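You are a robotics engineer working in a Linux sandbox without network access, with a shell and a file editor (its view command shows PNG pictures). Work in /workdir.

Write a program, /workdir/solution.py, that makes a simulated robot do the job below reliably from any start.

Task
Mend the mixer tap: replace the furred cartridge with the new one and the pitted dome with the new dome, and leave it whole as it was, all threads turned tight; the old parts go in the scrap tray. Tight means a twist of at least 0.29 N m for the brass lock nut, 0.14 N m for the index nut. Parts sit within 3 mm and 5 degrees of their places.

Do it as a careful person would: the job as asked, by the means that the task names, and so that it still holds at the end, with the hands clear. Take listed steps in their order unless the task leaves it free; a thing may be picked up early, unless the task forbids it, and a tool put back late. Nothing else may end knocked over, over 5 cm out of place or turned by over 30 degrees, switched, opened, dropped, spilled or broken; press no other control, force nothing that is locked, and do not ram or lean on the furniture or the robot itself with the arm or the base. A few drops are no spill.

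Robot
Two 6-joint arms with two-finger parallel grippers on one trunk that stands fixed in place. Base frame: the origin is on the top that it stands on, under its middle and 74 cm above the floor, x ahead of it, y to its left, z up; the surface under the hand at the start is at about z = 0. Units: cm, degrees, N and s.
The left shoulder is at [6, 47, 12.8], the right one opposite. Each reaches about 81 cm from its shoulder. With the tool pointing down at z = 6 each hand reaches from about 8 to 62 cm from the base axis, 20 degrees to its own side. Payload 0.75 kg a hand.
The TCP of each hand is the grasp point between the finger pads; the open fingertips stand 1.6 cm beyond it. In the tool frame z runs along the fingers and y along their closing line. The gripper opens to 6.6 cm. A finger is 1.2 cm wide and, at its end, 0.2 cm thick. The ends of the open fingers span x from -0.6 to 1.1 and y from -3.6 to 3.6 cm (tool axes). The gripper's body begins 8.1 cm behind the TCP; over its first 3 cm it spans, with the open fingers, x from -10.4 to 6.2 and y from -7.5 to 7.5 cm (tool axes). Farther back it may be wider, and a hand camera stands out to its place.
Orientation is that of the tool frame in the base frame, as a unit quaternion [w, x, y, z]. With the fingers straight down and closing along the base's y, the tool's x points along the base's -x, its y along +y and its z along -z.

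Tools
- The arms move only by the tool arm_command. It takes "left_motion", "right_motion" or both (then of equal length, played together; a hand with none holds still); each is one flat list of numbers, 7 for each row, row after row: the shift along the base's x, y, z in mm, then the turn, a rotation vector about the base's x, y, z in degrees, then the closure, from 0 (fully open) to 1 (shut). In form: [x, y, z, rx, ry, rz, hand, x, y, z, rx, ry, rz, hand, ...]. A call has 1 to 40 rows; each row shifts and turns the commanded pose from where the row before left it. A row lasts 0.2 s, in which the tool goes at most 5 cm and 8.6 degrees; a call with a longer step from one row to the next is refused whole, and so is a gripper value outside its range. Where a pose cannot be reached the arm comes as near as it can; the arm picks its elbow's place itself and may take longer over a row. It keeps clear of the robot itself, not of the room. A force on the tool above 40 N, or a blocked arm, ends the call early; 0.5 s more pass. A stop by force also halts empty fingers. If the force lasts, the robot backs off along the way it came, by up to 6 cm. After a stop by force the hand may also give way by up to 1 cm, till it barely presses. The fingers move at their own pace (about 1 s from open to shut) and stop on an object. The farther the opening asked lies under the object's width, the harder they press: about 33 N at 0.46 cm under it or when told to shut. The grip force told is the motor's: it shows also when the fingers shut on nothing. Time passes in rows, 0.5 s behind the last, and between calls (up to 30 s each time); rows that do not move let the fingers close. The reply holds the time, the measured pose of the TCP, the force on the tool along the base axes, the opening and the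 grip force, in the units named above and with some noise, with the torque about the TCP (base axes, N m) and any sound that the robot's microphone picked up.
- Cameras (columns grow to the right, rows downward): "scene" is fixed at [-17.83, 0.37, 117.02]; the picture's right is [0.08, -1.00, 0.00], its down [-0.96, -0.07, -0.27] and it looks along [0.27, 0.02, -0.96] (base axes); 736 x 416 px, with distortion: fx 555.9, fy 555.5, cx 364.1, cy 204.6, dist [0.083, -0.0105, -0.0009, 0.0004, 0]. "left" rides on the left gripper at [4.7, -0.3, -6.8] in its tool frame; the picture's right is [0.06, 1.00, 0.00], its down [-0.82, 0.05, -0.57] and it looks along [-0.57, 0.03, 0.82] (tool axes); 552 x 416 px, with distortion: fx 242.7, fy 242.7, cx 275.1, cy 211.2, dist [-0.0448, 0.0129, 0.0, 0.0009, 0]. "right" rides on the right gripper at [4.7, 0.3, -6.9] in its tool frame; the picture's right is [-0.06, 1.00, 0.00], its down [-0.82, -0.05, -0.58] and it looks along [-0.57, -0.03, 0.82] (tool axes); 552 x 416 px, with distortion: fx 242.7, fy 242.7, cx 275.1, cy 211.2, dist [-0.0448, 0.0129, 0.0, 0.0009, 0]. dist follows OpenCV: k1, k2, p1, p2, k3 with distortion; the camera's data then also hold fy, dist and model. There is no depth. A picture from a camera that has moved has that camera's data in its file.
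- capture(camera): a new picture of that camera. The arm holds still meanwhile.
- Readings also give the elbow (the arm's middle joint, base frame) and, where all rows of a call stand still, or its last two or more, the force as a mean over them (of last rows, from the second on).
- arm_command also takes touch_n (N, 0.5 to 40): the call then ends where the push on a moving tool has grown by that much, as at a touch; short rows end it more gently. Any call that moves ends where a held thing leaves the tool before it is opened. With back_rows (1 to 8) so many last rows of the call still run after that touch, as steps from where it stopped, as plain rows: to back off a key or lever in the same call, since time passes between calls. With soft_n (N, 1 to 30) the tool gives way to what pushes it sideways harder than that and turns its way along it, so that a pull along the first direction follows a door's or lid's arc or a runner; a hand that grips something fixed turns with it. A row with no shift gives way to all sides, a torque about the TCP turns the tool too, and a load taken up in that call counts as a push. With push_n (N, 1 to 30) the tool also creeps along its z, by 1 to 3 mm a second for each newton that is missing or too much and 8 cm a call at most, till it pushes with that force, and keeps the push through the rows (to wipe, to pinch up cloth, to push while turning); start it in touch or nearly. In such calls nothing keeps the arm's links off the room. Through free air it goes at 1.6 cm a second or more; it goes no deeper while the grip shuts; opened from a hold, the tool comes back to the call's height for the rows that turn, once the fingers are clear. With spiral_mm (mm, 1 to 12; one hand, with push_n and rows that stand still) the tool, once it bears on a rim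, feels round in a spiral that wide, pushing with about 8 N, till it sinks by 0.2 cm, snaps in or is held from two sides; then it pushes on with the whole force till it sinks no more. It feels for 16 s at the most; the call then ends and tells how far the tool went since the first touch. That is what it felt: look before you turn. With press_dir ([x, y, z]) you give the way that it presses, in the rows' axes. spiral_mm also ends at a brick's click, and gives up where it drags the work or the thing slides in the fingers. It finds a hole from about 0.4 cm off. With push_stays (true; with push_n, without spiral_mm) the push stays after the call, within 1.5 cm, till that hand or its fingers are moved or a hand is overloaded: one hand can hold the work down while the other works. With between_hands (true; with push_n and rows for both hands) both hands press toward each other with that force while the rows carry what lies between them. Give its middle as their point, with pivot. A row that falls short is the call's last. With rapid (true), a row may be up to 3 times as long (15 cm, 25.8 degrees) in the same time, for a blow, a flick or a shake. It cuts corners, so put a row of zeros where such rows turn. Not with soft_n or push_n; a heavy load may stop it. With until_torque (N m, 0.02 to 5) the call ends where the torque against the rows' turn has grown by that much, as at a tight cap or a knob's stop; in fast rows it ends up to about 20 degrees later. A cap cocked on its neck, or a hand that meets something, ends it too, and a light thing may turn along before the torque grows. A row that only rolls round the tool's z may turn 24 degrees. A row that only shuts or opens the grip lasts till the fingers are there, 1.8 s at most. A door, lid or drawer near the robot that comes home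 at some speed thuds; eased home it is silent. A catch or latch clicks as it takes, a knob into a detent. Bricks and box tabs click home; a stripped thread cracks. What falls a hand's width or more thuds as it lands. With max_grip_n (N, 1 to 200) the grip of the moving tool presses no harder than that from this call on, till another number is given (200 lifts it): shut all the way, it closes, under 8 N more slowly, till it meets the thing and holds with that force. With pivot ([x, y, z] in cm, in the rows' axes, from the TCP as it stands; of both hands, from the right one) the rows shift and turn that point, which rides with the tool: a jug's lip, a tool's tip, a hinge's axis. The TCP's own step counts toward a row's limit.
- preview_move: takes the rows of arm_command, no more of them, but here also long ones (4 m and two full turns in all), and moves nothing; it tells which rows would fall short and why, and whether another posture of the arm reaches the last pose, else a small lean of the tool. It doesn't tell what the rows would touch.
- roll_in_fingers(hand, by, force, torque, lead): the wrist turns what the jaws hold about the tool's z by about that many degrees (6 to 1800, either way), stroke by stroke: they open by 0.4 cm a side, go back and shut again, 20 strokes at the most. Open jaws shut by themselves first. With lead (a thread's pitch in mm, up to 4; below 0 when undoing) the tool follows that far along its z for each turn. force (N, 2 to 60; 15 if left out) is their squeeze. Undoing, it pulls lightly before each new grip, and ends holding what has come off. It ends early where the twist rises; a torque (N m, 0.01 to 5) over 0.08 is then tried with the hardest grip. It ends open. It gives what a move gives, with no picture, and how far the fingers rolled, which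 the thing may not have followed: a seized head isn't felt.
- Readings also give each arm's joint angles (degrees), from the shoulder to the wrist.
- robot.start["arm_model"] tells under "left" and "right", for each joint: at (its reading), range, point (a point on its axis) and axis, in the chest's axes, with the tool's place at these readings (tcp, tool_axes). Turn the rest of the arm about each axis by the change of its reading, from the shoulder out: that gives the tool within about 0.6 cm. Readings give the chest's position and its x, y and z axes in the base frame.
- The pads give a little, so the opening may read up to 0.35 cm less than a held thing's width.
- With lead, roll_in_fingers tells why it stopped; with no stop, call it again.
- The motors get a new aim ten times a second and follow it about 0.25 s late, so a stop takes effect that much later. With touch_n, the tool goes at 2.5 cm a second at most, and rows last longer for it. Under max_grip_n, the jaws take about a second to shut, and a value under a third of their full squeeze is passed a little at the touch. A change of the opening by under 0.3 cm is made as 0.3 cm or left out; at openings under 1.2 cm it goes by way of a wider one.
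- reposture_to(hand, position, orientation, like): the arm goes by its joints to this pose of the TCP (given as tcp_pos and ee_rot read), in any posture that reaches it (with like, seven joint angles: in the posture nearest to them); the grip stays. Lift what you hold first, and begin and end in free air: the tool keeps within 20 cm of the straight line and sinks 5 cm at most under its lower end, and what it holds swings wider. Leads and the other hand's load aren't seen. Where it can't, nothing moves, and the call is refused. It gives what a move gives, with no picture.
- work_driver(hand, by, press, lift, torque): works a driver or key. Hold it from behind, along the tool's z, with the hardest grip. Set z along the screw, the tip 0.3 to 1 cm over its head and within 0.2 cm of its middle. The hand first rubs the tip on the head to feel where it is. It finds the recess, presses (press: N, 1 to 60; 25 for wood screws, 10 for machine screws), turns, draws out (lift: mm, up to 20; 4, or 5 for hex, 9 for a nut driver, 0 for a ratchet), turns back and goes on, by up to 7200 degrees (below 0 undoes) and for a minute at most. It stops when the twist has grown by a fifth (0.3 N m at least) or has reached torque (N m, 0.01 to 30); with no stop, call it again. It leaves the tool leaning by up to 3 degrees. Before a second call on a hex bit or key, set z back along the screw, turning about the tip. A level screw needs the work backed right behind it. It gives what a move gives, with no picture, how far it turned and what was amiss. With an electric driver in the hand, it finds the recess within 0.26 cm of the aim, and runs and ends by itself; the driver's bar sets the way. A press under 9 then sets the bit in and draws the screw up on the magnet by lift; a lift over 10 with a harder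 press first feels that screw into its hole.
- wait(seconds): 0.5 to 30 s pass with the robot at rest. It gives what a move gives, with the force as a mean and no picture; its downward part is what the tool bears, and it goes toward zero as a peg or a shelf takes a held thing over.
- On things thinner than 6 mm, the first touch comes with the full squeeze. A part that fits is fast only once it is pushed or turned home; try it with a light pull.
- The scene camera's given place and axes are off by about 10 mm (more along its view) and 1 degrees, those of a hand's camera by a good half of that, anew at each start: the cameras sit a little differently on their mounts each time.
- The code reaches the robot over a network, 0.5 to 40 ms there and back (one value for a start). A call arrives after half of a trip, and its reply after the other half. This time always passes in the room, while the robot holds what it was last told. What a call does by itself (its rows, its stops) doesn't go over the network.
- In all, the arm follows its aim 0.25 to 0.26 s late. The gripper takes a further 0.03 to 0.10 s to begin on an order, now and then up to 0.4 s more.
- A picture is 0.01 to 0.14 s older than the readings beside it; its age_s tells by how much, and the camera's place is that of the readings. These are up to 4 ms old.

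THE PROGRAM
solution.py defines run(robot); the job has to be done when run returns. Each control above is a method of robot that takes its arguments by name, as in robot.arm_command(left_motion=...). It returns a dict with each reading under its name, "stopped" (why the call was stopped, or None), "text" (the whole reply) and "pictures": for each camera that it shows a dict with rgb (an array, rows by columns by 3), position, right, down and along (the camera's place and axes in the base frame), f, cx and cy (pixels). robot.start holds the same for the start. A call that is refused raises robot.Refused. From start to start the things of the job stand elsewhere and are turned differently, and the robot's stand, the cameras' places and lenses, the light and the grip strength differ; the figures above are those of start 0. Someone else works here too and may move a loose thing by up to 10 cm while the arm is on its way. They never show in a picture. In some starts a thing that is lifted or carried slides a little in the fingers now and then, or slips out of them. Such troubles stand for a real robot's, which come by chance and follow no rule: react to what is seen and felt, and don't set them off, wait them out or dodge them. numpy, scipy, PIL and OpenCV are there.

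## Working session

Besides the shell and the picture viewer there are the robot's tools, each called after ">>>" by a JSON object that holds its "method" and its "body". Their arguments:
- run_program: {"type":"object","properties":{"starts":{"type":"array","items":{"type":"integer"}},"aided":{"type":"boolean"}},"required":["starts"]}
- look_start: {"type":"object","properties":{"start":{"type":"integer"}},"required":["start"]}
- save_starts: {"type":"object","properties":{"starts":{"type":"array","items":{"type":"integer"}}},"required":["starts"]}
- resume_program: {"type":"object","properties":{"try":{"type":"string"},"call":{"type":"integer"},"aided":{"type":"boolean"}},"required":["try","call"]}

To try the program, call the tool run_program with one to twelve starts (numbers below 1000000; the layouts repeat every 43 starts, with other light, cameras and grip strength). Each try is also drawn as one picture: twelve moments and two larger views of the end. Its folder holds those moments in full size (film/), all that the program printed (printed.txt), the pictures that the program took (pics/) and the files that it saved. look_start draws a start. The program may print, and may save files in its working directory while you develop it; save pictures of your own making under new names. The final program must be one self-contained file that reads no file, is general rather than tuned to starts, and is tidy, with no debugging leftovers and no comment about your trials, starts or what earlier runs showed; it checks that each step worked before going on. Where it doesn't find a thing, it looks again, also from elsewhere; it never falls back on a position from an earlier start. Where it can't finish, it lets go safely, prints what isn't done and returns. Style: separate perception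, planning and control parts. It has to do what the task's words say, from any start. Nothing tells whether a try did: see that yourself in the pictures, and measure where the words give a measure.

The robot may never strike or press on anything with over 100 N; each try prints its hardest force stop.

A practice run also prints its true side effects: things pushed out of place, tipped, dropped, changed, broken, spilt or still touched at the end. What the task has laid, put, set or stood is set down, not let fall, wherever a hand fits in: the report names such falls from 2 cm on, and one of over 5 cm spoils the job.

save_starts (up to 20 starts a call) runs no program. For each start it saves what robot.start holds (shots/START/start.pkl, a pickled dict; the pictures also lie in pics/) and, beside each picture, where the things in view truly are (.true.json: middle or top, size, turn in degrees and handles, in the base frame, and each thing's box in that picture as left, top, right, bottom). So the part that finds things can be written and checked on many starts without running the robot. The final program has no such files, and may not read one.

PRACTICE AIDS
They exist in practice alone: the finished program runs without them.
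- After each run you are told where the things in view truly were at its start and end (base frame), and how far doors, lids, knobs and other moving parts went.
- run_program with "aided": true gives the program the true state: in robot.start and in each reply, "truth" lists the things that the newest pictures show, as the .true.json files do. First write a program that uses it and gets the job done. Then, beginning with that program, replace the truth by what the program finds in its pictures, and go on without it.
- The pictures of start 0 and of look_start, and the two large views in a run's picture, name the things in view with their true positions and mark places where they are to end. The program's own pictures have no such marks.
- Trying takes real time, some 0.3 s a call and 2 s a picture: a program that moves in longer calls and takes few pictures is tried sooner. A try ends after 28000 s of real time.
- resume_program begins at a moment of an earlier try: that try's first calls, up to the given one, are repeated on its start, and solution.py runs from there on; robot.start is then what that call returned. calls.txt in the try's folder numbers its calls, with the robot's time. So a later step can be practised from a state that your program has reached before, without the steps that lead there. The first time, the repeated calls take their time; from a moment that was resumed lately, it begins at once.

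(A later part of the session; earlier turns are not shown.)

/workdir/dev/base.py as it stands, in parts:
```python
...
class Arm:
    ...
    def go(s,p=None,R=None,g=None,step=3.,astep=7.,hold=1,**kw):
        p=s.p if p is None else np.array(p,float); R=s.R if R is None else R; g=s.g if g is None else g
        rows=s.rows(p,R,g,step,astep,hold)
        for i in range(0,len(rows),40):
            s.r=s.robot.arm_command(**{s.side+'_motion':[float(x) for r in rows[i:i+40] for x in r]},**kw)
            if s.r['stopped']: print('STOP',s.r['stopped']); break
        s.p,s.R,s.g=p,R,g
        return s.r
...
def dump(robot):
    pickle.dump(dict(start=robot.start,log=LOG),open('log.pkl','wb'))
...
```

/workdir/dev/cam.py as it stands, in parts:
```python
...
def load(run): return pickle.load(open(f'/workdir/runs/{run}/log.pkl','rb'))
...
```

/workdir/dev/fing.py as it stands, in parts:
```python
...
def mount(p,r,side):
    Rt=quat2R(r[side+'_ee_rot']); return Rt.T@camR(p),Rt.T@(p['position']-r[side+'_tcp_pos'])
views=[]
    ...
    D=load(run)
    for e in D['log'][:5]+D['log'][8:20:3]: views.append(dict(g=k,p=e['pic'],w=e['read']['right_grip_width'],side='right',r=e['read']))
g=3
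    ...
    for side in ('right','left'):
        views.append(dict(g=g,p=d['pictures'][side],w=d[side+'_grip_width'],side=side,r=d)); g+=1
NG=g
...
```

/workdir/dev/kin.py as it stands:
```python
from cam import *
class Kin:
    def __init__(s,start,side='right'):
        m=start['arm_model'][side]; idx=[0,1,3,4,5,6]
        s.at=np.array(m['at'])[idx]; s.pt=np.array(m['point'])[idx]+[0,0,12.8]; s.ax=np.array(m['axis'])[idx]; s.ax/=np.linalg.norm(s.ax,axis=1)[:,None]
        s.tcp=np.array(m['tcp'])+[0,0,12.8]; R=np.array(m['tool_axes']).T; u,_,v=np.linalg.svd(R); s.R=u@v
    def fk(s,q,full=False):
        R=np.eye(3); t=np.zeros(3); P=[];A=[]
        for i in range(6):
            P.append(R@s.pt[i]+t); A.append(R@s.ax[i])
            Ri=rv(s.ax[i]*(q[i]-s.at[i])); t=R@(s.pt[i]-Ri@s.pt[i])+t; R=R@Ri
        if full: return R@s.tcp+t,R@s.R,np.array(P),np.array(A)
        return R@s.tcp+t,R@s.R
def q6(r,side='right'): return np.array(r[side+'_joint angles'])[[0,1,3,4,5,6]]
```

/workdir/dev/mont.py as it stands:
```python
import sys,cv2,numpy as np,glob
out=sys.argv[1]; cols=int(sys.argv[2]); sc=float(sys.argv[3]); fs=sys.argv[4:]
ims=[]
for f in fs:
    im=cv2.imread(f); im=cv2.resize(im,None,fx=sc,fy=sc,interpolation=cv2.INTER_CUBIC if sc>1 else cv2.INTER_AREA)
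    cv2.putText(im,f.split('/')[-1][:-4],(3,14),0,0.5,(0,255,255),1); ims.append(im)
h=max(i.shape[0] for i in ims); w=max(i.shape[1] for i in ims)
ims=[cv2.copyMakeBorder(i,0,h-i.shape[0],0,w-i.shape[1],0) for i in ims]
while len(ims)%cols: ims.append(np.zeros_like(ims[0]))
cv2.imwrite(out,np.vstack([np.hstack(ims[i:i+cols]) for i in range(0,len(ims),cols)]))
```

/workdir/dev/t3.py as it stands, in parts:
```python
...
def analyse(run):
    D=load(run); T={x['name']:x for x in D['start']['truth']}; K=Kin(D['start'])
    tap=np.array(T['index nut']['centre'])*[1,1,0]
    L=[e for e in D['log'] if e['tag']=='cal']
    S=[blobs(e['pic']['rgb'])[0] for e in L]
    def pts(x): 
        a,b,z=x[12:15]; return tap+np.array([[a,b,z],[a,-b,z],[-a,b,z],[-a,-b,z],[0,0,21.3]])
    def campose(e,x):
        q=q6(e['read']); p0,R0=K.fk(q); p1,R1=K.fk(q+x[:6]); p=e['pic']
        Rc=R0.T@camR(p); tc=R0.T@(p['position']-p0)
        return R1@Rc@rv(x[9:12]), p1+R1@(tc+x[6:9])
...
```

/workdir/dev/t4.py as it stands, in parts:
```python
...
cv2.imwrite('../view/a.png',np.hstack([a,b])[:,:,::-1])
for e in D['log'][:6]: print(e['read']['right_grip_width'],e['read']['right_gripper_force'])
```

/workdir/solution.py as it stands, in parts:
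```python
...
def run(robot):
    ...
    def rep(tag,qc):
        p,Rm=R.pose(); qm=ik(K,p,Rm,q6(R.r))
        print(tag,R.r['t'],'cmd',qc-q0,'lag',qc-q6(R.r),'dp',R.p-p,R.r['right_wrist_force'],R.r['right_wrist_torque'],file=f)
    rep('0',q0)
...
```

```bash
cd /workdir/dev; cat > p0_geometry.py <<'E'
"""Mend the mixer tap: new cartridge, new dome, threads tight, old parts in the scrap tray.

Lengths are in cm and angles in degrees. The file has four parts: geometry, perception,
planning and control; the job itself is at the end.
"""
import itertools
from collections import namedtuple

import cv2
import numpy as np
from scipy.ndimage import map_coordinates
from scipy.optimize import least_squares
from scipy.spatial.transform import Rotation

# ======================================================================================
# Geometry
# ======================================================================================

UP = np.array([0.0, 0.0, 1.0])
FINGERS_DOWN = np.diag([-1.0, 1.0, -1.0])
MAX_OPENING = 6.6


def turn(rotvec):
    """Rotation matrix of a rotation vector in degrees."""
    return cv2.Rodrigues(np.radians(np.asarray(rotvec, float)))[0]


def rotvec_of(matrix):
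    return Rotation.from_matrix(matrix).as_rotvec(degrees=True)


def unit(vector):
    return vector / np.linalg.norm(vector, axis=-1, keepdims=True)


def wrap(angle):
    return (angle + 180.0) % 360.0 - 180.0


def heading(vector):
    return float(np.degrees(np.arctan2(vector[1], vector[0])))


def level(angle):
    """Level unit vector with this heading."""
    return np.array([np.cos(np.radians(angle)), np.sin(np.radians(angle)), 0.0])


def at_height(point, z):
    return np.array([point[0], point[1], z], float)


def nearest_rotation(matrix):
    u, _, vt = np.linalg.svd(matrix)
    return u @ vt


class Pose(namedtuple("Pose", "p R")):
    """A frame: its origin and its axes (columns)."""

    def __matmul__(self, other):
        return Pose(self.p + self.R @ other.p, self.R @ other.R)

    def inverse(self):
        return Pose(-self.R.T @ self.p, self.R.T)

    def to_world(self, points):
        return np.asarray(points, float) @ self.R.T + self.p

    def to_local(self, points):
        return (np.asarray(points, float) - self.p) @ self.R

    def shifted(self, shift):
        return Pose(self.p + shift, self.R)


def hand_pose(point, yaw, pitch=0.0):
    """Fingers down, the camera looking toward `yaw`; `pitch` swings the fingers that way."""
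    return Pose(np.array(point, float), turn(UP * yaw) @ turn([0, -pitch, 0]) @ FINGERS_DOWN)


def yaw_of(pose):
    return heading(pose.R[:, 1]) - 90.0


class Chain:
    """Kinematics of one arm, from the robot's own description of it."""

    JOINTS = [0, 1, 3, 4, 5, 6]

    def __init__(self, start, side):
        model = start["arm_model"][side]
        chest = np.array(start["chest position"], float)
        self.zero = np.array(model["at"])[self.JOINTS]
        self.limits = np.array(model["range"])[self.JOINTS]
        self.points = np.array(model["point"])[self.JOINTS] + chest
        self.axes = unit(np.array(model["axis"])[self.JOINTS])
        self.tool = Pose(np.array(model["tcp"]) + chest, nearest_rotation(np.array(model["tool_axes"]).T))
        self.shoulder = self.points[1]

    def links(self, q):
        """The tool's pose, and a point on and the direction of each joint's axis."""
        frame, points, axes = Pose(np.zeros(3), np.eye(3)), [], []
        for point, axis, angle in zip(self.points, self.axes, q - self.zero):
            points.append(frame.to_world(point))
            axes.append(frame.R @ axis)
            rotation = turn(axis * angle)
            frame = frame @ Pose(point - rotation @ point, rotation)
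        return frame @ self.tool, np.array(points), np.array(axes)

    def forward(self, q):
        return self.links(q)[0]

    def inverse(self, goal, seed):
        """Joint angles near `seed` that put the tool at `goal`, or None."""
        q, lever = np.array(seed, float), 20.0
        for _ in range(40):
            pose, points, axes = self.links(q)
            error = np.r_[goal.p - pose.p, np.radians(rotvec_of(goal.R @ pose.R.T)) * lever]
            if np.linalg.norm(error) < 1e-3:
                return q
            jacobian = np.r_[np.cross(axes, pose.p - points).T, axes.T * lever]
            step = np.degrees(np.linalg.solve(jacobian.T @ jacobian + 0.05 * np.eye(6), jacobian.T @ error))
            q += step * min(1.0, 20.0 / np.abs(step).max())
        return None


class Lens:
    def __init__(self, picture):
        self.matrix = np.array([[picture["f"], 0, picture["cx"]],
                                [0, picture.get("fy", picture["f"]), picture["cy"]], [0, 0, 1.0]])
        self.dist = np.array(picture.get("dist", np.zeros(5)), float)
        self.f = float(picture["f"])

    def project(self, points):
        """Pixels of points given in the camera's frame."""
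        depth = np.maximum(points[..., 2], 0.3)
        x, y = points[..., 0] / depth, points[..., 1] / depth
        k1, k2, p1, p2, k3 = self.dist
        r2 = np.minimum(x * x + y * y, 3.0)
        gain = 1 + r2 * (k1 + r2 * (k2 + r2 * k3))
        u = x * gain + 2 * p1 * x * y + p2 * (r2 + 2 * x * x)
        v = y * gain + p1 * (r2 + 2 * y * y) + 2 * p2 * x * y
        return np.stack([u * self.matrix[0, 0] + self.matrix[0, 2], v * self.matrix[1, 1] + self.matrix[1, 2]], -1)

    def rays(self, pixels):
        flat = cv2.undistortPoints(np.array(pixels, float).reshape(-1, 1, 2), self.matrix, self.dist).reshape(-1, 2)
        return np.c_[flat, np.ones(len(flat))]


def given_pose(picture):
    axes = np.array([picture["right"], picture["down"], picture["along"]], float).T
    return Pose(np.array(picture["position"], float), nearest_rotation(axes))
E
cat > x_early.py <<'E'
# provisional perception + control for probing the mechanics
import pickle,time
np.set_printoptions(precision=2, suppress=True, linewidth=200)
LOGF=None
def log(*a):
    global LOGF
    if LOGF is None: LOGF=open('log.txt','w')
    print(*a,file=LOGF); LOGF.flush()
FINGER=np.array([[[0.886,0.198,1.54],[1.83,2.285,-3.2]],[[0.856,0.007,1.596],[-0.074,-0.007,1.565]],[[-0.097,-0.006,1.608],[-2.647,0.709,-5.373]]])
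TS=[np.linspace(.03,.7,14),np.linspace(.25,.75,5),np.linspace(.02,.9,16)]
def fsamples(w):
    P=[];Q=[];S=[]
    for sg in(1,-1):
        for k,(a,b) in enumerate(FINGER):
            X=(a+(b-a)*TS[k][:,None]+[0,w/2,0])*[1,sg,1]; P.append(X); Q.append(X+(b-a)*[1,sg,1]*1e-3); S+= [sg*(1 if k==0 else -1)]*len(X)
    return np.vstack(P),np.vstack(Q),np.array(S)
def at(im,uv): return map_coordinates(im,[uv[...,1],uv[...,0]],order=1,mode='nearest')
SCREWS=np.array([[3.4,6.6,4.3],[3.4,-6.6,4.3],[-3.4,6.6,4.3],[-3.4,-6.6,4.3]])
class Cal:
    def __init__(s,start,chain,side):
        s.chain=chain; p=start['pictures'][side]; s.lens=Lens(p)
        s.m0=readpose(start,side).inverse()@given_pose(p)
        s.x=np.zeros(15); s.sig=np.r_[1.5,1,1,3,2,3,.6,.5,.6,.4,.4,.4,3,3,3]; s.F=[]; s.O=[]; s.tap0=None
    def mount(s,x=None):
        x=s.x if x is None else x; return Pose(s.m0.p+x[6:9],s.m0.R@turn(x[9:12]))
    def tool(s,q,x=None): return s.chain.forward(q+(s.x if x is None else x)[:6])
    def cam(s,q,x=None): return s.tool(q,x)@s.mount(x)
    def tap(s,x=None):
        x=s.x if x is None else x; return Pose(s.tap0+[x[12],x[13],0],turn(UP*x[14]))
    def fgeom(s,x,w):
        P,Q,S=fsamples(w); m=s.mount(x); a=s.lens.project(m.to_local(P)); t=unit(s.lens.project(m.to_local(Q))-a)
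        return a,np.c_[t[:,1],-t[:,0]]*S[:,None]
    def fingers(s,rgb,w):
        im=cv2.GaussianBlur(rgb.astype(np.float32).mean(2),(0,0),.7); lg=np.log(im+15); best=-9
        if not s.F:
            for t in itertools.product(np.arange(-1.6,1.61,.2),np.arange(-1.2,1.21,.2),np.arange(-1.8,1.81,.4)):
                x=s.x.copy(); x[6:9]=t; a,n=s.fgeom(x,w); sc=np.clip(at(lg,a+4*n)-at(lg,a-4*n),-.2,.7).mean()
                if sc>best: best,bx=sc,x
            s.x=bx
        s.F.append(None)
        for rad in (9,4,2):
            a,n=s.fgeom(s.x,w); ss=np.arange(-rad,rad+.01,.1); pts=a[:,None]+n[:,None]*ss[None,:,None]
            gr=at(im,pts+n[:,None])-at(im,pts-n[:,None]); j=gr.argmax(1); k=np.arange(len(a))
            ok=(j>0)&(j<len(ss)-1)&(gr[k,j]>15)&(a[:,0]>5)&(a[:,0]<546)&(a[:,1]<410)
            s.F[-1]=(w,pts[k,j],n,ok); s.solve()
    def res(s,x):
        out=[x/s.sig]
        for w,o,n,ok in s.F: out.append((((s.fgeom(x,w)[0]-o)*n).sum(1))[ok]*1.0)
        for q,P,uv in s.O:
            if len(P): out.append((s.lens.project(s.cam(q,x).to_local(s.tap(x).to_world(P)))-uv).ravel()*2)
        return np.concatenate(out)
    def solve(s): s.x=least_squares(s.res,s.x,loss='soft_l1',f_scale=1.5,max_nfev=15).x
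    def landmarks(s,rgb,q,rad,nut=True):
        f=rgb.astype(np.float32)+1; b=np.log(f[...,2]/f[...,0]); S=cv2.GaussianBlur(b,(0,0),1.5)-cv2.GaussianBlur(b,(0,0),4)
        P=np.r_[SCREWS,[[0,0,21.3]]]; uv=s.lens.project(s.cam(q).to_local(s.tap().to_world(P))); I=[];U=[]
        for k in range(4):
            o=peak(S,uv[k],rad)
            if o is not None:
                u,v=o; ring=np.array([f[min(415,max(0,int(v+7*np.sin(a)))),min(551,max(0,int(u+7*np.cos(a))))] for a in np.arange(0,6.28,.5)])
                if (ring[:,0]>1.3*ring[:,2]).all() and ring[:,0].min()>50: I.append(k);U.append(o)
        o=dot(rgb,uv[4]) if nut else None
        if o is not None: I.append(4);U.append(o)
        return q,P[I],np.array(U)
def peak(s,uv,r):
    u,v=np.round(uv).astype(int); H,W=s.shape
    if not(3<u<W-3 and 3<v<H-3): return None
    x0,y0=max(u-r,1),max(v-r,1); w=s[y0:min(v+r+1,H-1),x0:min(u+r+1,W-1)]
    j,i=np.unravel_index(w.argmax(),w.shape); x,y=x0+i,y0+j
    if s[y,x]<0.12 or s[y,x]<s[y-1:y+2,x-1:x+2].max(): return None
    dx=(s[y,x-1]-s[y,x+1])/(2*(s[y,x-1]+s[y,x+1]-2*s[y,x])); dy=(s[y-1,x]-s[y+1,x])/(2*(s[y-1,x]+s[y+1,x]-2*s[y,x]))
    return np.array([x+dx,y+dy])
def dot(rgb,uv):
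    f=cv2.GaussianBlur(rgb.astype(np.float32),(0,0),1)
    m=(f[...,2]>1.25*f[...,0])&(f[...,2]>50)
    n,l,st,c=cv2.connectedComponentsWithStats(m.astype(np.uint8)); best=None
    for k in range(1,n):
        if st[k,4]>60 and np.linalg.norm(c[k]-uv)<45 and st[k,4]>0.7*st[k,2]*st[k,3] and abs(st[k,2]-st[k,3])<0.3*st[k,2]: best=c[k]
    return best
def readpose(r,side):
    w,x,y,z=r[side+'_ee_rot']; return Pose(np.array(r[side+'_tcp_pos'],float),Rotation.from_quat([x,y,z,w]).as_matrix())
LO=np.array([-.15,-1.1,-1.2,-.7,0,-.2]); HI=np.array([.45,.35,-.45,-.4,.4,.35])
class Hand:
    def __init__(s,robot,chain,cal,side):
        s.robot=robot; s.chain=chain; s.cal=cal; s.side=side; s.lag=(LO+HI)/2; s.g=0.; s.pics=[]; s.n=0; s.take(robot.start)
    def take(s,r):
        s.r=r; q=np.array(r[s.side+'_joint angles'])[Chain.JOINTS]; pose=s.chain.forward(q)
        q2=s.chain.inverse(Pose(readpose(r,s.side).p,pose.R),q); s.q=q if q2 is None or abs(q2-q).max()>1 else q2
        s.w=r[s.side+'_grip_width']
        if r['stopped']: log('   STOPPED',r['stopped'])
        extra=[l for l in r['text'].split('\n') if not l.startswith(('t:','left_','right_','chest','right joints allow','left joints allow'))]
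        if extra: log('   TEXT',extra)
    @property
    def pose(s): return s.cal.tool(s.q)
    def call(s,name,**kw):
        s.n+=1; r=getattr(s.robot,name)(**kw); s.take(r); return r
    def rows(s,rows,**kw): return s.call('arm_command',**{s.side+'_motion':[float(x) for r in rows for x in r]},**kw)
    def joints(s,goal):
        q=s.q+s.cal.x[:6]; a=s.pose; dr=rotvec_of(goal.R@a.R.T); n=int(max(1,np.linalg.norm(dr)/25,np.linalg.norm(goal.p-a.p)/12))
        for i in range(1,n+1):
            q=s.chain.inverse(Pose(a.p+(goal.p-a.p)*i/n,turn(dr*i/n)@a.R),q)
            if q is None: raise RuntimeError('unreachable %s'%goal.p)
        return q-s.cal.x[:6]
    def move(s,goal,step=3.,astep=7.,hold=0,free=True,**kw):
        qd=s.joints(goal); d=qd-s.q; lag=s.lag.copy()
        for j in range(6):
            if d[j]>.04: lag[j]=max(HI[j],lag[j])
            elif d[j]<-.04: lag[j]=min(LO[j],lag[j])
        a=s.chain.forward(s.q+s.lag); b=s.chain.forward(qd+lag); dp=b.p-a.p; dr=rotvec_of(b.R@a.R.T)
        n=int(max(1,np.ceil(np.linalg.norm(dp)/step),np.ceil(np.linalg.norm(dr)/astep)))
        s.rows([np.r_[dp*10/n,dr/n,s.g]]*n+[np.r_[np.zeros(6),s.g]]*hold,**kw)
        s.lag=qd+lag-s.q
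        if free: s.lag=np.clip(s.lag,LO-.6,HI+.6)
        if s.r['stopped']: s.lag=(LO+HI)/2
    def err(s,goal): return goal.p-s.pose.p, rotvec_of(goal.R@s.pose.R.T)
    def settle(s,goal,tol=.06,ztol=.15,atol=.5,n=10,**kw):
        for i in range(n):
            s.move(goal,**kw); e,a=s.err(goal)
            if np.linalg.norm(e[:2])<tol and abs(e[2])<ztol and np.linalg.norm(a[:2])<atol: break
        log('   settle',i+1,e,a)
    def grip(s,w,force=None,hold=1):
        s.g=float(np.clip(1-w/6.6,0,1)); s.rows([np.r_[np.zeros(6),s.g]]*hold,**({} if force is None else dict(max_grip_n=force)))
    def snap(s,tag=''):
        s.n+=1; r=s.robot.capture(camera=s.side); p=r['pictures'][s.side]; s.truth=r.get('truth')
        s.pics.append(dict(tag=tag,n=s.n,pic=p,q=s.q.copy(),w=s.w,truth=r.get('truth'),read={k:v for k,v in s.r.items() if k!='pictures'})); return p['rgb']
    def rep(s,tag='',names=()):
        p=s.pose; sd=s.side
        log(s.n,tag,'t',s.r['t'],'p',p.p,'z',p.R[:,2],'yaw %.1f'%yaw_of(p),'F',s.r[sd+'_wrist_force'],'T',s.r[sd+'_wrist_torque'],'w',s.w,s.r[sd+'_gripper_force'],'lag',s.lag)
        if names:
            s.snap(tag)
            for t in s.truth or []:
                if any(k in t['name'] for k in names): log('      ',t['name'],t.get('centre'),t.get('size'),'yaw',t['yaw'],'tilt',t.get('tilt'),t.get('foot_top_z'))
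    def save(s,name='state.pkl'):
        pickle.dump(dict(chain=s.chain.__dict__,cal={k:(v if k not in('chain','lens','m0') else None) for k,v in s.cal.__dict__.items()},lens=s.cal.lens.__dict__,m0=tuple(s.cal.m0),lag=s.lag,g=s.g,n=s.n),open(name,'wb'))
        pickle.dump(s.pics,open('pics.pkl','wb'))
def restore(robot,path):
    d=pickle.load(open(path,'rb')); ch=Chain.__new__(Chain); ch.__dict__=d['chain']; ch.tool=Pose(*ch.tool)
    c=Cal.__new__(Cal); c.__dict__=d['cal']; c.chain=ch; c.lens=Lens.__new__(Lens); c.lens.__dict__=d['lens']; c.m0=Pose(*d['m0'])
    h=Hand(robot,ch,c,'right'); h.g=d['g']; return h
def startup(robot):
    ch=Chain(robot.start,'right'); cal=Cal(robot.start,ch,'right'); h=Hand(robot,ch,cal,'right')
    T={x['name']:x for x in robot.start['truth']}; cal.tap0=at_height(T['index nut']['centre'],0); tap=cal.tap0
    cal.fingers(robot.start['pictures']['right']['rgb'],h.w); log('mount',cal.x[6:12])
    rad=heading(tap-ch.shoulder); V=[]
    h.move(hand_pose(tap+level(rad)*-14+UP*30,rad))
    for dx,z,yaw,pitch in ((-7,27,0,0),(-9,22,0,12),(-5,26,50,0),(0,25,100,0),(0,25,0,0),(0,25,-60,0),(-2,25,-110,0),(-3,26,0,0)):
        h.move(hand_pose(tap+level(rad)*dx+UP*z,rad+yaw,pitch),hold=1); V.append((h.snap('cal'),h.q.copy()))
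        if dx==-9: h.move(hand_pose(tap+level(rad)*dx+UP*27,rad+yaw,0))
    for r in (25,10,4):
        cal.O=[cal.landmarks(rgb,q,r) for rgb,q in V]; cal.solve()
    res=cal.res(cal.x)[-2*sum(len(o[1]) for o in cal.O):]/2
    log('cal',cal.x,'n',[len(o[1]) for o in cal.O],'res',np.median(abs(res)),abs(res).max())
    return h,T,rad
E
cat > mk.sh <<'E'
#!/bin/bash
cd /workdir/dev; cat "$@" > ../solution.py; python3 -m py_compile ../solution.py
E
chmod +x mk.sh
cat > x_run.py <<'E'
def run(robot):
    h,T,rad=startup(robot); h.chain.tool=h.chain.tool
    tap=h.cal.tap().p; N=['nut','lever','dome','cart']
    h.grip(4.0)
    h.settle(hand_pose(tap+UP*24,rad)); h.rep('hover',N)
    h.settle(hand_pose(tap+UP*21.7,rad),step=1); h.rep('at nut',['index'])
    sv(h)
    h.grip(0,15); h.rep('gripped',['index'])
    h.call('roll_in_fingers',hand='right',by=-1800,force=15,lead=-1.0); h.rep('rolled',['index'])
    sv(h)
def sv(h):
    t=h.chain.tool; h.chain.tool=tuple(t); h.save(); h.chain.tool=t
E
sed -i 's/^def sv(h):/def sv(h):/' x_run.py; ./mk.sh p0_geometry.py x_early.py x_run.py
```

```text
(no output)
```

>>> {"method": "run_program", "body": {"starts": [0], "aided": true}}

```text
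start 0: the program ran to its end; ended at 105 s after 44 calls; force stops 0; side effects: none; picture: runs/008_start0/film.png
truly, at the start (base frame, cm): new cartridge middle [7.4, -9.0, 5.0], turned -125.0 degrees; new dome middle [33.2, -14.1, 2.2], turned -94.0 degrees; tap lever middle [17.3, -2.0, 19.0], turned -150.0 degrees; index nut middle [19.0, -5.0, 20.5], turned -150.0 degrees; pitted dome middle [19.0, -5.0, 15.1], turned -150.0 degrees; mixer scrap top [26.5, -38.0, 0.4], turned -91.0 degrees; tap leaflet middle [41.9, 30.2, 13.3], turned -86.0 degrees; scrap tray middle [26.5, -38.0, 1.3], turned -91.0 degrees; large float middle [0.0, -29.0, 1.3], turned -79.0 degrees
truly, at the end (base frame, cm): new cartridge middle [7.4, -9.0, 5.0], turned -125.0 degrees; new dome middle [33.2, -14.1, 2.2], turned -94.0 degrees; tap lever middle [17.3, -2.0, 19.0], turned -150.0 degrees; index nut middle [19.0, -5.0, 20.5], turned -150.0 degrees; pitted dome middle [19.0, -5.0, 15.1], turned -150.0 degrees; mixer scrap top [26.5, -38.0, 0.4], turned -91.0 degrees; tap leaflet middle [41.9, 30.2, 13.3], turned -86.0 degrees; large float middle [0.0, -29.0, 1.3], turned -79.0 degrees; scrap tray middle [26.5, -38.0, 1.3], turned -91.0 degrees
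```

```bash
cd /workdir; cat runs/008_start0/log.txt
```

```text
mount [ 0.42  0.51 -0.7  -0.11  0.24  0.5 ]
cal [ 0.43  0.02  0.24 -4.53 -0.68  4.47  0.42  0.48 -0.68 -0.18  0.43  0.55  1.04 -0.64 -0.8 ] n [3, 2, 3, 4, 2, 3, 3, 3] res 0.19895985398398608 0.706799503947309
   settle 10 [ 0.03  0.04 -0.13] [ 0.22  0.26 -0.04]
29 hover t 32.3 p [20.01 -5.68 24.13] z [ 0. -0. -1.] yaw 72.9 F [0.7, -0.4, -1.9] T [-0.08, 0.01, 0.11] w 4.0 0.1 lag [ 0.28 -1.48 -1.22 -0.38 -0.46  0.27]
       new cartridge [7.4, -9.0, 5.0] [3.5, 3.5, 10.0] yaw -125.0 tilt 0 [0.0, 10.0]
       new dome [33.2, -14.1, 2.2] [5.5, 5.5, 4.4] yaw -94.0 tilt 0 [0.0, 4.4]
       tap lever [17.3, -2.0, 19.0] [4.4, 11.2, 3.3] yaw -150.0 tilt 0 [17.3, 20.7]
       index nut [19.0, -5.0, 20.5] [2.4, 2.4, 1.6] yaw -150.0 tilt 0 [19.7, 21.3]
       pitted dome [19.0, -5.0, 15.1] [5.5, 5.5, 4.4] yaw -150.0 tilt 0 [12.9, 17.3]
   settle 9 [ 0.01 -0.06 -0.05] [ 0.16  0.08 -0.18]
39 at nut t 40.0 p [20.02 -5.58 21.75] z [ 0. -0. -1.] yaw 73.0 F [-0.1, 1.9, -1.4] T [-0.1, -0.04, -0.06] w 4.0 0.0 lag [-0.53 -1.49 -0.77 -0.13 -0.4  -0.51]
       index nut [19.0, -5.0, 20.5] [2.4, 2.4, 1.6] yaw -150.0 tilt 0 [19.7, 21.3]
41 gripped t 41.7 p [20.04 -5.6  21.9 ] z [-0.  0. -1.] yaw 73.1 F [-1.2, -2.9, 0.6] T [0.11, 0.03, -0.08] w 2.3 12.4 lag [-0.53 -1.49 -0.77 -0.13 -0.4  -0.51]
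       index nut [19.0, -5.0, 20.5] [2.4, 2.4, 1.6] yaw -150.0 tilt 0 [19.7, 21.3]
   STOPPED the force on the tool changed by as much as was asked; the commanded pose is now the measured one
   TEXT ['stopped: the force on the tool changed by as much as was asked; the commanded pose is now the measured one', 'fingers rolled: -41.0', 'strokes: 2']
43 rolled t 105.0 p [20.22 -5.59 24.82] z [ 0. -0. -1.] yaw -146.6 F [-1.0, -2.8, -4.5] T [0.09, 0.0, -0.08] w 6.55 0.0 lag [-0.53 -1.49 -0.77 -0.13 -0.4  -0.51]
       index nut [19.0, -5.0, 20.5] [2.4, 2.4, 1.6] yaw -150.0 tilt 0 [19.7, 21.3]
```

```bash
cd /workdir; P=runs/008_start0/pics; ls $P | grep png | tail -4; tail -6 runs/008_start0/calls.txt; ls runs/008_start0/film; python3 dev/mont.py view/b.png 4 0.85 $(ls $P/*_right.png | tail -4)
```

```text
035_right.png
047_right.png
049_right.png
052_right.png
39 40.0 s arm_command
40 40.0 s capture
41 41.7 s arm_command
42 41.7 s capture
43 105.0 s roll_in_fingers
44 105.0 s capture
00_0s.png
01_6s.png
02_11s.png
03_11s.png
04_17s.png
05_24s.png
06_29s.png
07_34s.png
08_40s.png
09_40s.png
10_105s.png
11_105s.png
```

View /workdir/view/b.png

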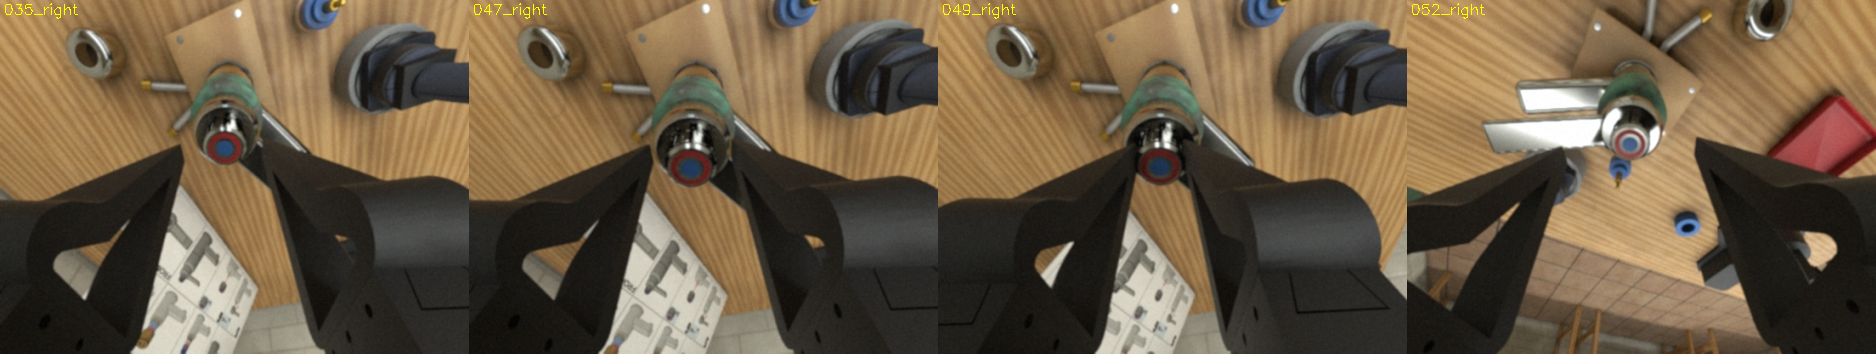

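View /workdir/runs/008_start0/film.png

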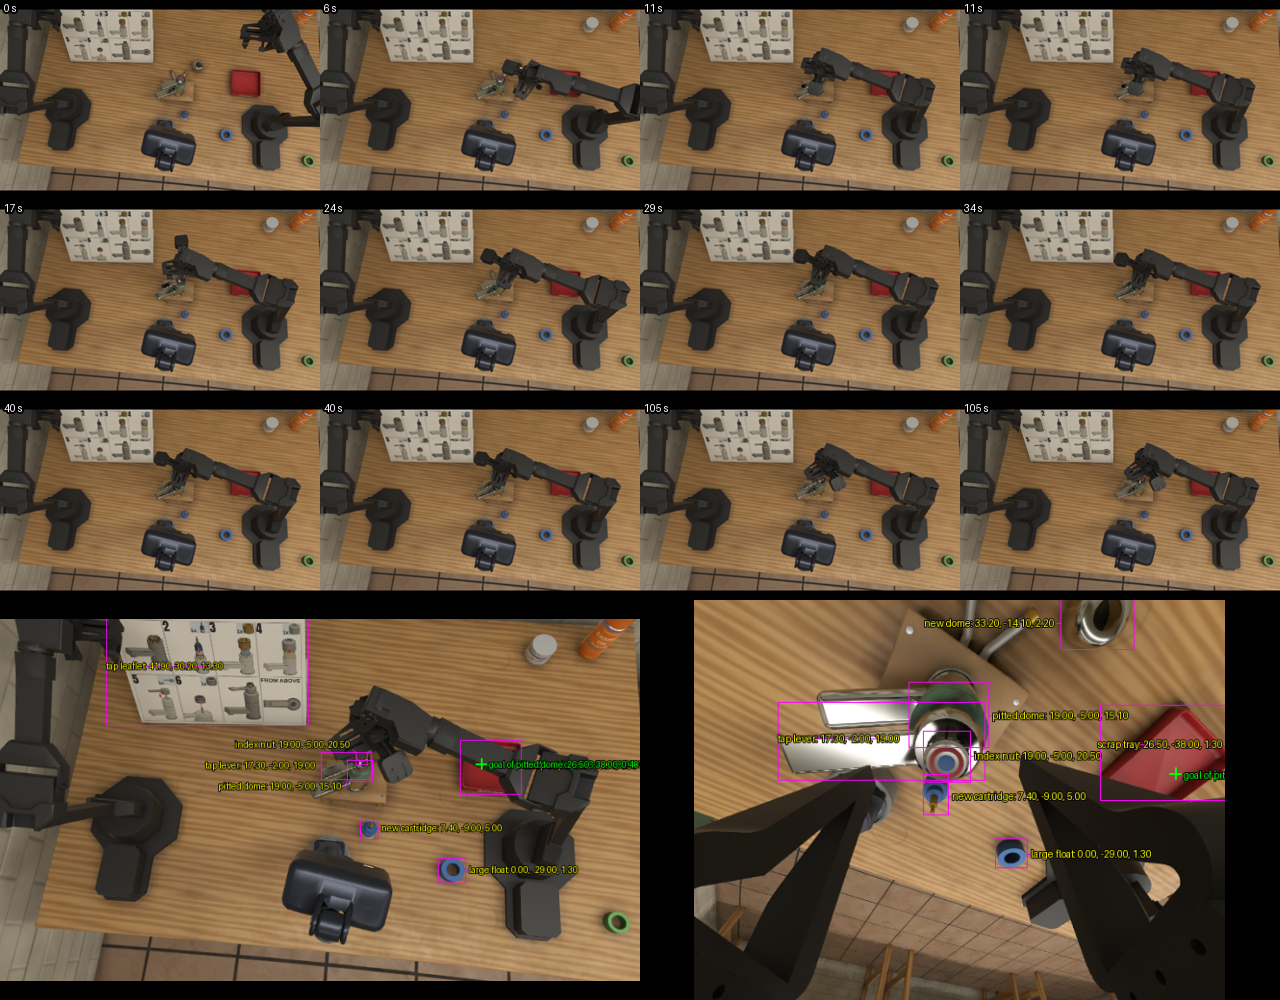

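```bash
cd /workdir/dev; cat > x_run.py <<'E'
def roll(h,deg,dz=0.,per=12,**kw):
    n=int(np.ceil(abs(deg)/per)); ax=readpose(h.r,h.side).R[:,2]
    return h.rows([np.r_[0,0,dz*10/n,ax*deg/n,h.g]]*n,**kw)
def run(robot):
    h=restore(robot,'/workdir/runs/008_start0/state.pkl'); h.g=1.
    tap=h.cal.tap().p; N=['nut','lever','dome','cart']; rad=73
    h.rep('start',['index'])
    h.grip(3.2); h.settle(hand_pose(tap+UP*21.6,rad-60),step=1,astep=8)
    h.grip(0,30); h.rep('gripped',['index'])
    for i in range(4):
        roll(h,-5); h.rep('roll',['index'])
    for i in range(3):
        roll(h,-40); h.rep('roll',['index'])
    for k in range(4):
        h.grip(3.2); h.rep('open'); roll(h,240 if k else 200,per=23); h.grip(0,20); h.rep('gripped')
        roll(h,-240,per=23); h.rep('rolled',['index'])
    sv(h)
def sv(h):
    t=h.chain.tool; h.chain.tool=tuple(t); h.save(); h.chain.tool=t
E
./mk.sh p0_geometry.py x_early.py x_run.py
```

```text
(no output)
```

>>> {"method": "resume_program", "body": {"try": "runs/008_start0", "call": 41, "aided": true}}

```text
start 0: the program ran to its end; ended at 87 s after 45 calls; force stops 0; side effects: mixer lever is still touched; mixer top is still touched; picture: runs/009_start0/film.png
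truly, at the start (base frame, cm): new cartridge middle [7.4, -9.0, 5.0], turned -125.0 degrees; new dome middle [33.2, -14.1, 2.2], turned -94.0 degrees; tap lever middle [17.3, -2.0, 19.0], turned -150.0 degrees; index nut middle [19.0, -5.0, 20.5], turned -150.0 degrees; pitted dome middle [19.0, -5.0, 15.1], turned -150.0 degrees; mixer scrap top [26.5, -38.0, 0.4], turned -91.0 degrees; tap leaflet middle [41.9, 30.2, 13.3], turned -86.0 degrees; scrap tray middle [26.5, -38.0, 1.3], turned -91.0 degrees; large float middle [0.0, -29.0, 1.3], turned -79.0 degrees
truly, at the end (base frame, cm): new cartridge middle [7.4, -9.0, 5.0], turned -125.0 degrees; tap lever middle [17.3, -2.0, 19.0], turned -150.0 degrees; index nut middle [19.0, -5.0, 20.8], turned -155.0 degrees; pitted dome middle [19.0, -5.0, 15.1], turned -150.0 degrees; tap leaflet middle [41.9, 30.2, 13.3], turned -86.0 degrees; large float middle [0.0, -29.0, 1.3], turned -79.0 degrees; scrap tray middle [26.5, -38.0, 1.3], turned -91.0 degrees
```

```bash
cd /workdir; cat $(ls -d runs/* | tail -1)/log.txt | sed 's/lag .*//'
```

```text
0 start t 41.7 p [20.04 -5.61 21.9 ] z [-0.  0. -1.] yaw 73.1 F [-1.7, -2.2, 0.3] T [0.11, 0.0, -0.06] w 2.3 13.1 
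       index nut [19.0, -5.0, 20.5] [2.4, 2.4, 1.6] yaw -150.0 tilt 0 [19.7, 21.3]
   settle 7 [0.01 0.04 0.01] [ 0.22 -0.11 -0.02]
10 gripped t 49.9 p [20.02 -5.65 21.57] z [-0. -0. -1.] yaw 13.0 F [-0.2, 0.9, 5.3] T [-0.2, -0.09, -0.08] w 2.23 33.0 
       index nut [19.0, -5.0, 20.5] [2.4, 2.4, 1.6] yaw -150.0 tilt 0 [19.7, 21.3]
12 roll t 50.7 p [20.04 -5.65 21.57] z [-0. -0. -1.] yaw 16.8 F [-0.2, 2.1, 5.9] T [-0.16, 0.05, -0.36] w 2.23 33.7 
       index nut [19.0, -5.0, 20.5] [2.4, 2.4, 1.6] yaw -147.0 tilt 0 [19.7, 21.3]
14 roll t 51.4 p [20.04 -5.65 21.56] z [-0.  0. -1.] yaw 22.2 F [-1.5, 0.2, 8.7] T [-0.06, 0.02, -0.31] w 2.23 33.1 
       index nut [19.0, -5.0, 20.5] [2.4, 2.4, 1.6] yaw -142.0 tilt 0 [19.7, 21.3]
16 roll t 52.1 p [20.04 -5.65 21.56] z [-0.  0. -1.] yaw 27.1 F [-0.4, -0.2, 8.8] T [-0.01, -0.03, -0.29] w 2.23 33.3 
       index nut [19.0, -5.0, 20.5] [2.4, 2.4, 1.6] yaw -138.0 tilt 0 [19.7, 21.3]
18 roll t 52.8 p [20.04 -5.65 21.57] z [-0.  0. -1.] yaw 32.2 F [-0.3, 1.8, 8.0] T [-0.21, -0.03, -0.25] w 2.23 33.0 
       index nut [19.0, -5.0, 20.5] [2.4, 2.4, 1.6] yaw -133.0 tilt 0 [19.7, 21.3]
20 roll t 54.2 p [20.05 -5.64 21.56] z [-0.01  0.   -1.  ] yaw 72.6 F [-1.6, -1.9, 3.6] T [-0.11, -0.35, -0.13] w 2.23 33.3 
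       index nut [19.0, -5.0, 20.6] [2.4, 2.4, 1.6] yaw -92.0 tilt 0 [19.8, 21.4]
22 roll t 55.5 p [20.05 -5.66 21.57] z [-0.02  0.   -1.  ] yaw -247.4 F [-2.9, -3.5, 1.9] T [-0.05, -0.36, -0.12] w 2.23 33.7 
       index nut [19.0, -5.0, 20.6] [2.4, 2.4, 1.6] yaw -52.0 tilt 0 [19.8, 21.4]
24 roll t 56.8 p [20.06 -5.65 21.57] z [-0.02  0.   -1.  ] yaw -207.5 F [-2.9, -5.5, 1.3] T [0.07, -0.23, -0.11] w 2.23 32.8 
       index nut [19.0, -5.0, 20.6] [2.4, 2.4, 1.6] yaw -12.0 tilt 0 [19.8, 21.4]
26 open t 57.7 p [20.04 -5.7  21.41] z [-0.03 -0.01 -1.  ] yaw -207.1 F [-1.9, -2.7, 6.0] T [0.1, -0.24, -0.18] w 3.17 0.0 
28 gripped t 61.4 p [19.85 -5.37 21.42] z [-0.04 -0.03 -1.  ] yaw -46.5 F [-4.7, -5.3, 0.1] T [0.36, -0.23, 0.08] w 2.27 18.0 
29 rolled t 64.1 p [20.59 -5.51 21.42] z [-0.04 -0.03 -1.  ] yaw -168.5 F [0.5, 2.8, 0.8] T [-0.13, -0.07, -0.11] w 2.2 17.6 
       index nut [19.0, -5.0, 20.6] [2.4, 2.4, 1.6] yaw -139.0 tilt 0 [19.8, 21.4]
31 open t 65.0 p [20.62 -5.88 21.46] z [-0.04 -0.04 -1.  ] yaw -167.9 F [0.0, -4.7, 4.8] T [0.16, -0.12, -0.11] w 3.17 0.1 
33 gripped t 68.8 p [19.73 -5.2  21.47] z [-0.05 -0.05 -1.  ] yaw -46.3 F [-2.6, -2.6, -0.7] T [0.48, -0.28, 0.04] w 2.23 18.2 
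34 rolled t 71.5 p [20.66 -5.46 21.45] z [-0.04 -0.05 -1.  ] yaw -168.5 F [-0.3, -1.3, 0.7] T [0.16, -0.18, -0.17] w 2.2 18.9 
       index nut [19.0, -5.0, 20.7] [2.4, 2.4, 1.6] yaw 96.0 tilt 0 [19.9, 21.5]
36 open t 72.5 p [20.73 -5.86 21.51] z [-0.05 -0.07 -1.  ] yaw -168.2 F [1.2, -3.8, 5.1] T [0.16, -0.17, -0.13] w 3.13 0.1 
38 gripped t 76.5 p [19.7  -5.17 21.47] z [-0.06 -0.07 -1.  ] yaw -46.1 F [-2.2, -0.5, 0.9] T [0.34, -0.24, 0.08] w 2.23 19.2 
39 rolled t 79.2 p [20.7  -5.45 21.47] z [-0.05 -0.06 -1.  ] yaw -168.8 F [0.6, 3.1, 2.1] T [-0.18, -0.2, -0.18] w 2.16 19.3 
       index nut [19.0, -5.0, 20.7] [2.4, 2.4, 1.6] yaw -23.0 tilt 0 [19.9, 21.5]
41 open t 80.1 p [20.82 -5.91 21.51] z [-0.06 -0.08 -1.  ] yaw -168.4 F [0.8, -5.1, 2.4] T [0.13, -0.11, -0.21] w 3.17 0.0 
43 gripped t 84.2 p [19.63 -5.08 21.49] z [-0.06 -0.08 -0.99] yaw -46.3 F [-1.0, 7.3, 3.2] T [0.09, -0.03, 0.02] w 2.2 18.7 
44 rolled t 87.0 p [20.91 -5.45 21.47] z [-0.06 -0.07 -1.  ] yaw -169.2 F [1.0, -1.2, 0.6] T [0.18, -0.37, -0.26] w 2.12 18.0 
       index nut [19.0, -5.0, 20.8] [2.4, 2.4, 1.6] yaw -155.0 tilt 0 [20.0, 21.6]
```

```bash
cd /workdir/dev; python3 - <<'E'
s=open('x_early.py').read()
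a=s.index("    def move(s,goal"); b=s.index("    def err(s,goal)")
s=s[:a]+'''    def absolute(s,pose):
        x,y,z,w=Rotation.from_matrix(pose.R).as_quat()
        s.call('reposture_to',hand=s.side,position=[float(v) for v in pose.p],orientation=[float(v) for v in (w,x,y,z)],like=s.r[s.side+'_joint angles']); s.cmd=pose
    @property
    def qc(s): return s.chain.inverse(s.cmd,s.q)
    @property
    def lag(s): return s.qc-s.q
    def send(s,qc,step=3.,astep=7.,hold=0,**kw):
        q0=s.qc; a=s.cmd; b=s.chain.forward(qc); dp=b.p-a.p
        d6=qc[5]-q0[5]; m=s.chain.forward(np.r_[qc[:5],q0[5]]); dr=rotvec_of(m.R@a.R.T)
        pure=np.linalg.norm(dr)<1e-3 and np.linalg.norm(dp)<.1
        n=int(max(1,np.ceil(np.linalg.norm(dp)/step),np.ceil((np.linalg.norm(dr)+abs(d6))/astep)))
        Rs=[turn(dr*i/n)@a.R@turn([0,0,s.sg6*d6*i/n]) for i in range(n+1)]
        rows=[np.r_[dp*10/n,rotvec_of(Rs[i+1]@Rs[i].T),s.g] for i in range(n)]+[np.r_[np.zeros(6),s.g]]*hold
        s.cmd=Pose(b.p,Rs[-1])
        for i in range(0,len(rows),40):
            s.rows(rows[i:i+40],**kw)
            if s.r['stopped']: s.cmd=s.chain.forward(s.q); break
    def move(s,goal,**kw):
        qd=s.joints(goal); d=qd-s.q; lag=s.lag
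        for j in range(6):
            if d[j]>.04: lag[j]=max(HI[j],lag[j])
            elif d[j]<-.04: lag[j]=min(LO[j],lag[j])
        s.send(qd+lag,**kw)
        log('      mv d',d,'lag',s.lag) if VERB else 0
    def roll(s,deg,per=23,**kw):
        n=int(np.ceil(abs(deg)/per)); ax=s.cmd.R[:,2]; s.cmd=Pose(s.cmd.p,s.cmd.R@turn([0,0,deg]))
        s.rows([np.r_[0,0,0,ax*deg/n,s.g]]*n,**kw)
        if s.r['stopped']: s.cmd=s.chain.forward(s.q)
    def shift(s,d,step=.5,**kw):
        d=np.array(d,float); n=int(max(1,np.ceil(np.linalg.norm(d)/step))); s.cmd=s.cmd.shifted(d)
        s.rows([np.r_[d*10/n,0,0,0,s.g]]*n,**kw)
        if s.r['stopped']: s.cmd=s.chain.forward(s.q)
'''+s[b:]
s=s.replace("s.lag=(LO+HI)/2; s.g=0.;","s.sg6=np.sign(chain.axes[5]@chain.tool.R[:,2]); s.g=0.;")
s=s.replace("LO=np.array([-.15,-1.1,-1.2,-.7,0,-.2]); HI=np.array([.45,.35,-.45,-.4,.4,.35])","VERB=True; LO=np.array([-.3,-1.1,-.8,-.15,-.2,-.3]); HI=np.array([.3,.3,0,.15,.2,.3])")
s=s.replace("lag=s.lag,g=s.g","cmd=tuple(s.cmd),g=s.g").replace("h.g=d['g']; return h","h.g=d['g']; h.cmd=Pose(*d['cmd']); h.n=d['n']; return h")
s=s.replace("    h.move(hand_pose(tap+level(rad)*-14+UP*30,rad))","    h.absolute(hand_pose(tap+level(rad)*-14+UP*31,rad)); h.rep('abs')")
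s=s.replace("pickle.dump(dict(chain=s.chain.__dict__,","pickle.dump(dict(chain=dict(s.chain.__dict__,tool=tuple(s.chain.tool)),")
s=s.replace("open(name,'wb'))\n        pickle.dump(s.pics","open('state%d.pkl'%s.n,'wb')); log('SAVED',s.n)\n        pickle.dump(s.pics")
open('x_early.py','w').write(s)
E
cat > x_run.py <<'E'
def run(robot):
    global VERB
    h,T,rad=startup(robot)
    tap=h.cal.tap().p; N=['nut','lever','dome','cart']
    h.grip(3.6)
    h.settle(hand_pose(tap+UP*24,rad-120)); h.rep('hover')
    h.settle(hand_pose(tap+UP*21.7,rad-120),step=1); h.rep('at nut',['index']); VERB=False
    h.save()
    for k in range(9):
        h.grip(0,25 if k==0 else 12); h.rep('gripped')
        h.roll(-240); h.rep('rolled',['index'])
        if k>3: h.save()
        if k==8: break
        h.grip(3.4); h.roll(240); h.rep('back'); 
        if k>0: h.settle(hand_pose(tap+UP*(21.7+.06*k),rad-120),tol=.1,n=3)
    h.save()
E
./mk.sh p0_geometry.py x_early.py x_run.py
```

```text
(no output)
```

>>> {"method": "run_program", "body": {"starts": [0], "aided": true}}

```text
start 0: the program ran to its end; ended at 124 s after 100 calls; force stops 0; side effects: mixer top is still touched; picture: runs/010_start0/film.png
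truly, at the start (base frame, cm): new cartridge middle [7.4, -9.0, 5.0], turned -125.0 degrees; new dome middle [33.2, -14.1, 2.2], turned -94.0 degrees; tap lever middle [17.3, -2.0, 19.0], turned -150.0 degrees; index nut middle [19.0, -5.0, 20.5], turned -150.0 degrees; pitted dome middle [19.0, -5.0, 15.1], turned -150.0 degrees; mixer scrap top [26.5, -38.0, 0.4], turned -91.0 degrees; tap leaflet middle [41.9, 30.2, 13.3], turned -86.0 degrees; scrap tray middle [26.5, -38.0, 1.3], turned -91.0 degrees; large float middle [0.0, -29.0, 1.3], turned -79.0 degrees
truly, at the end (base frame, cm): new cartridge middle [7.4, -9.0, 5.0], turned -125.0 degrees; tap lever middle [17.3, -2.0, 19.0], turned -150.0 degrees; index nut middle [18.9, -5.0, 21.1], turned -155.0 degrees; pitted dome middle [19.0, -5.0, 15.1], turned -150.0 degrees; tap leaflet middle [41.9, 30.2, 13.3], turned -86.0 degrees; large float middle [0.0, -29.0, 1.3], turned -79.0 degrees; scrap tray middle [26.5, -38.0, 1.3], turned -91.0 degrees
```

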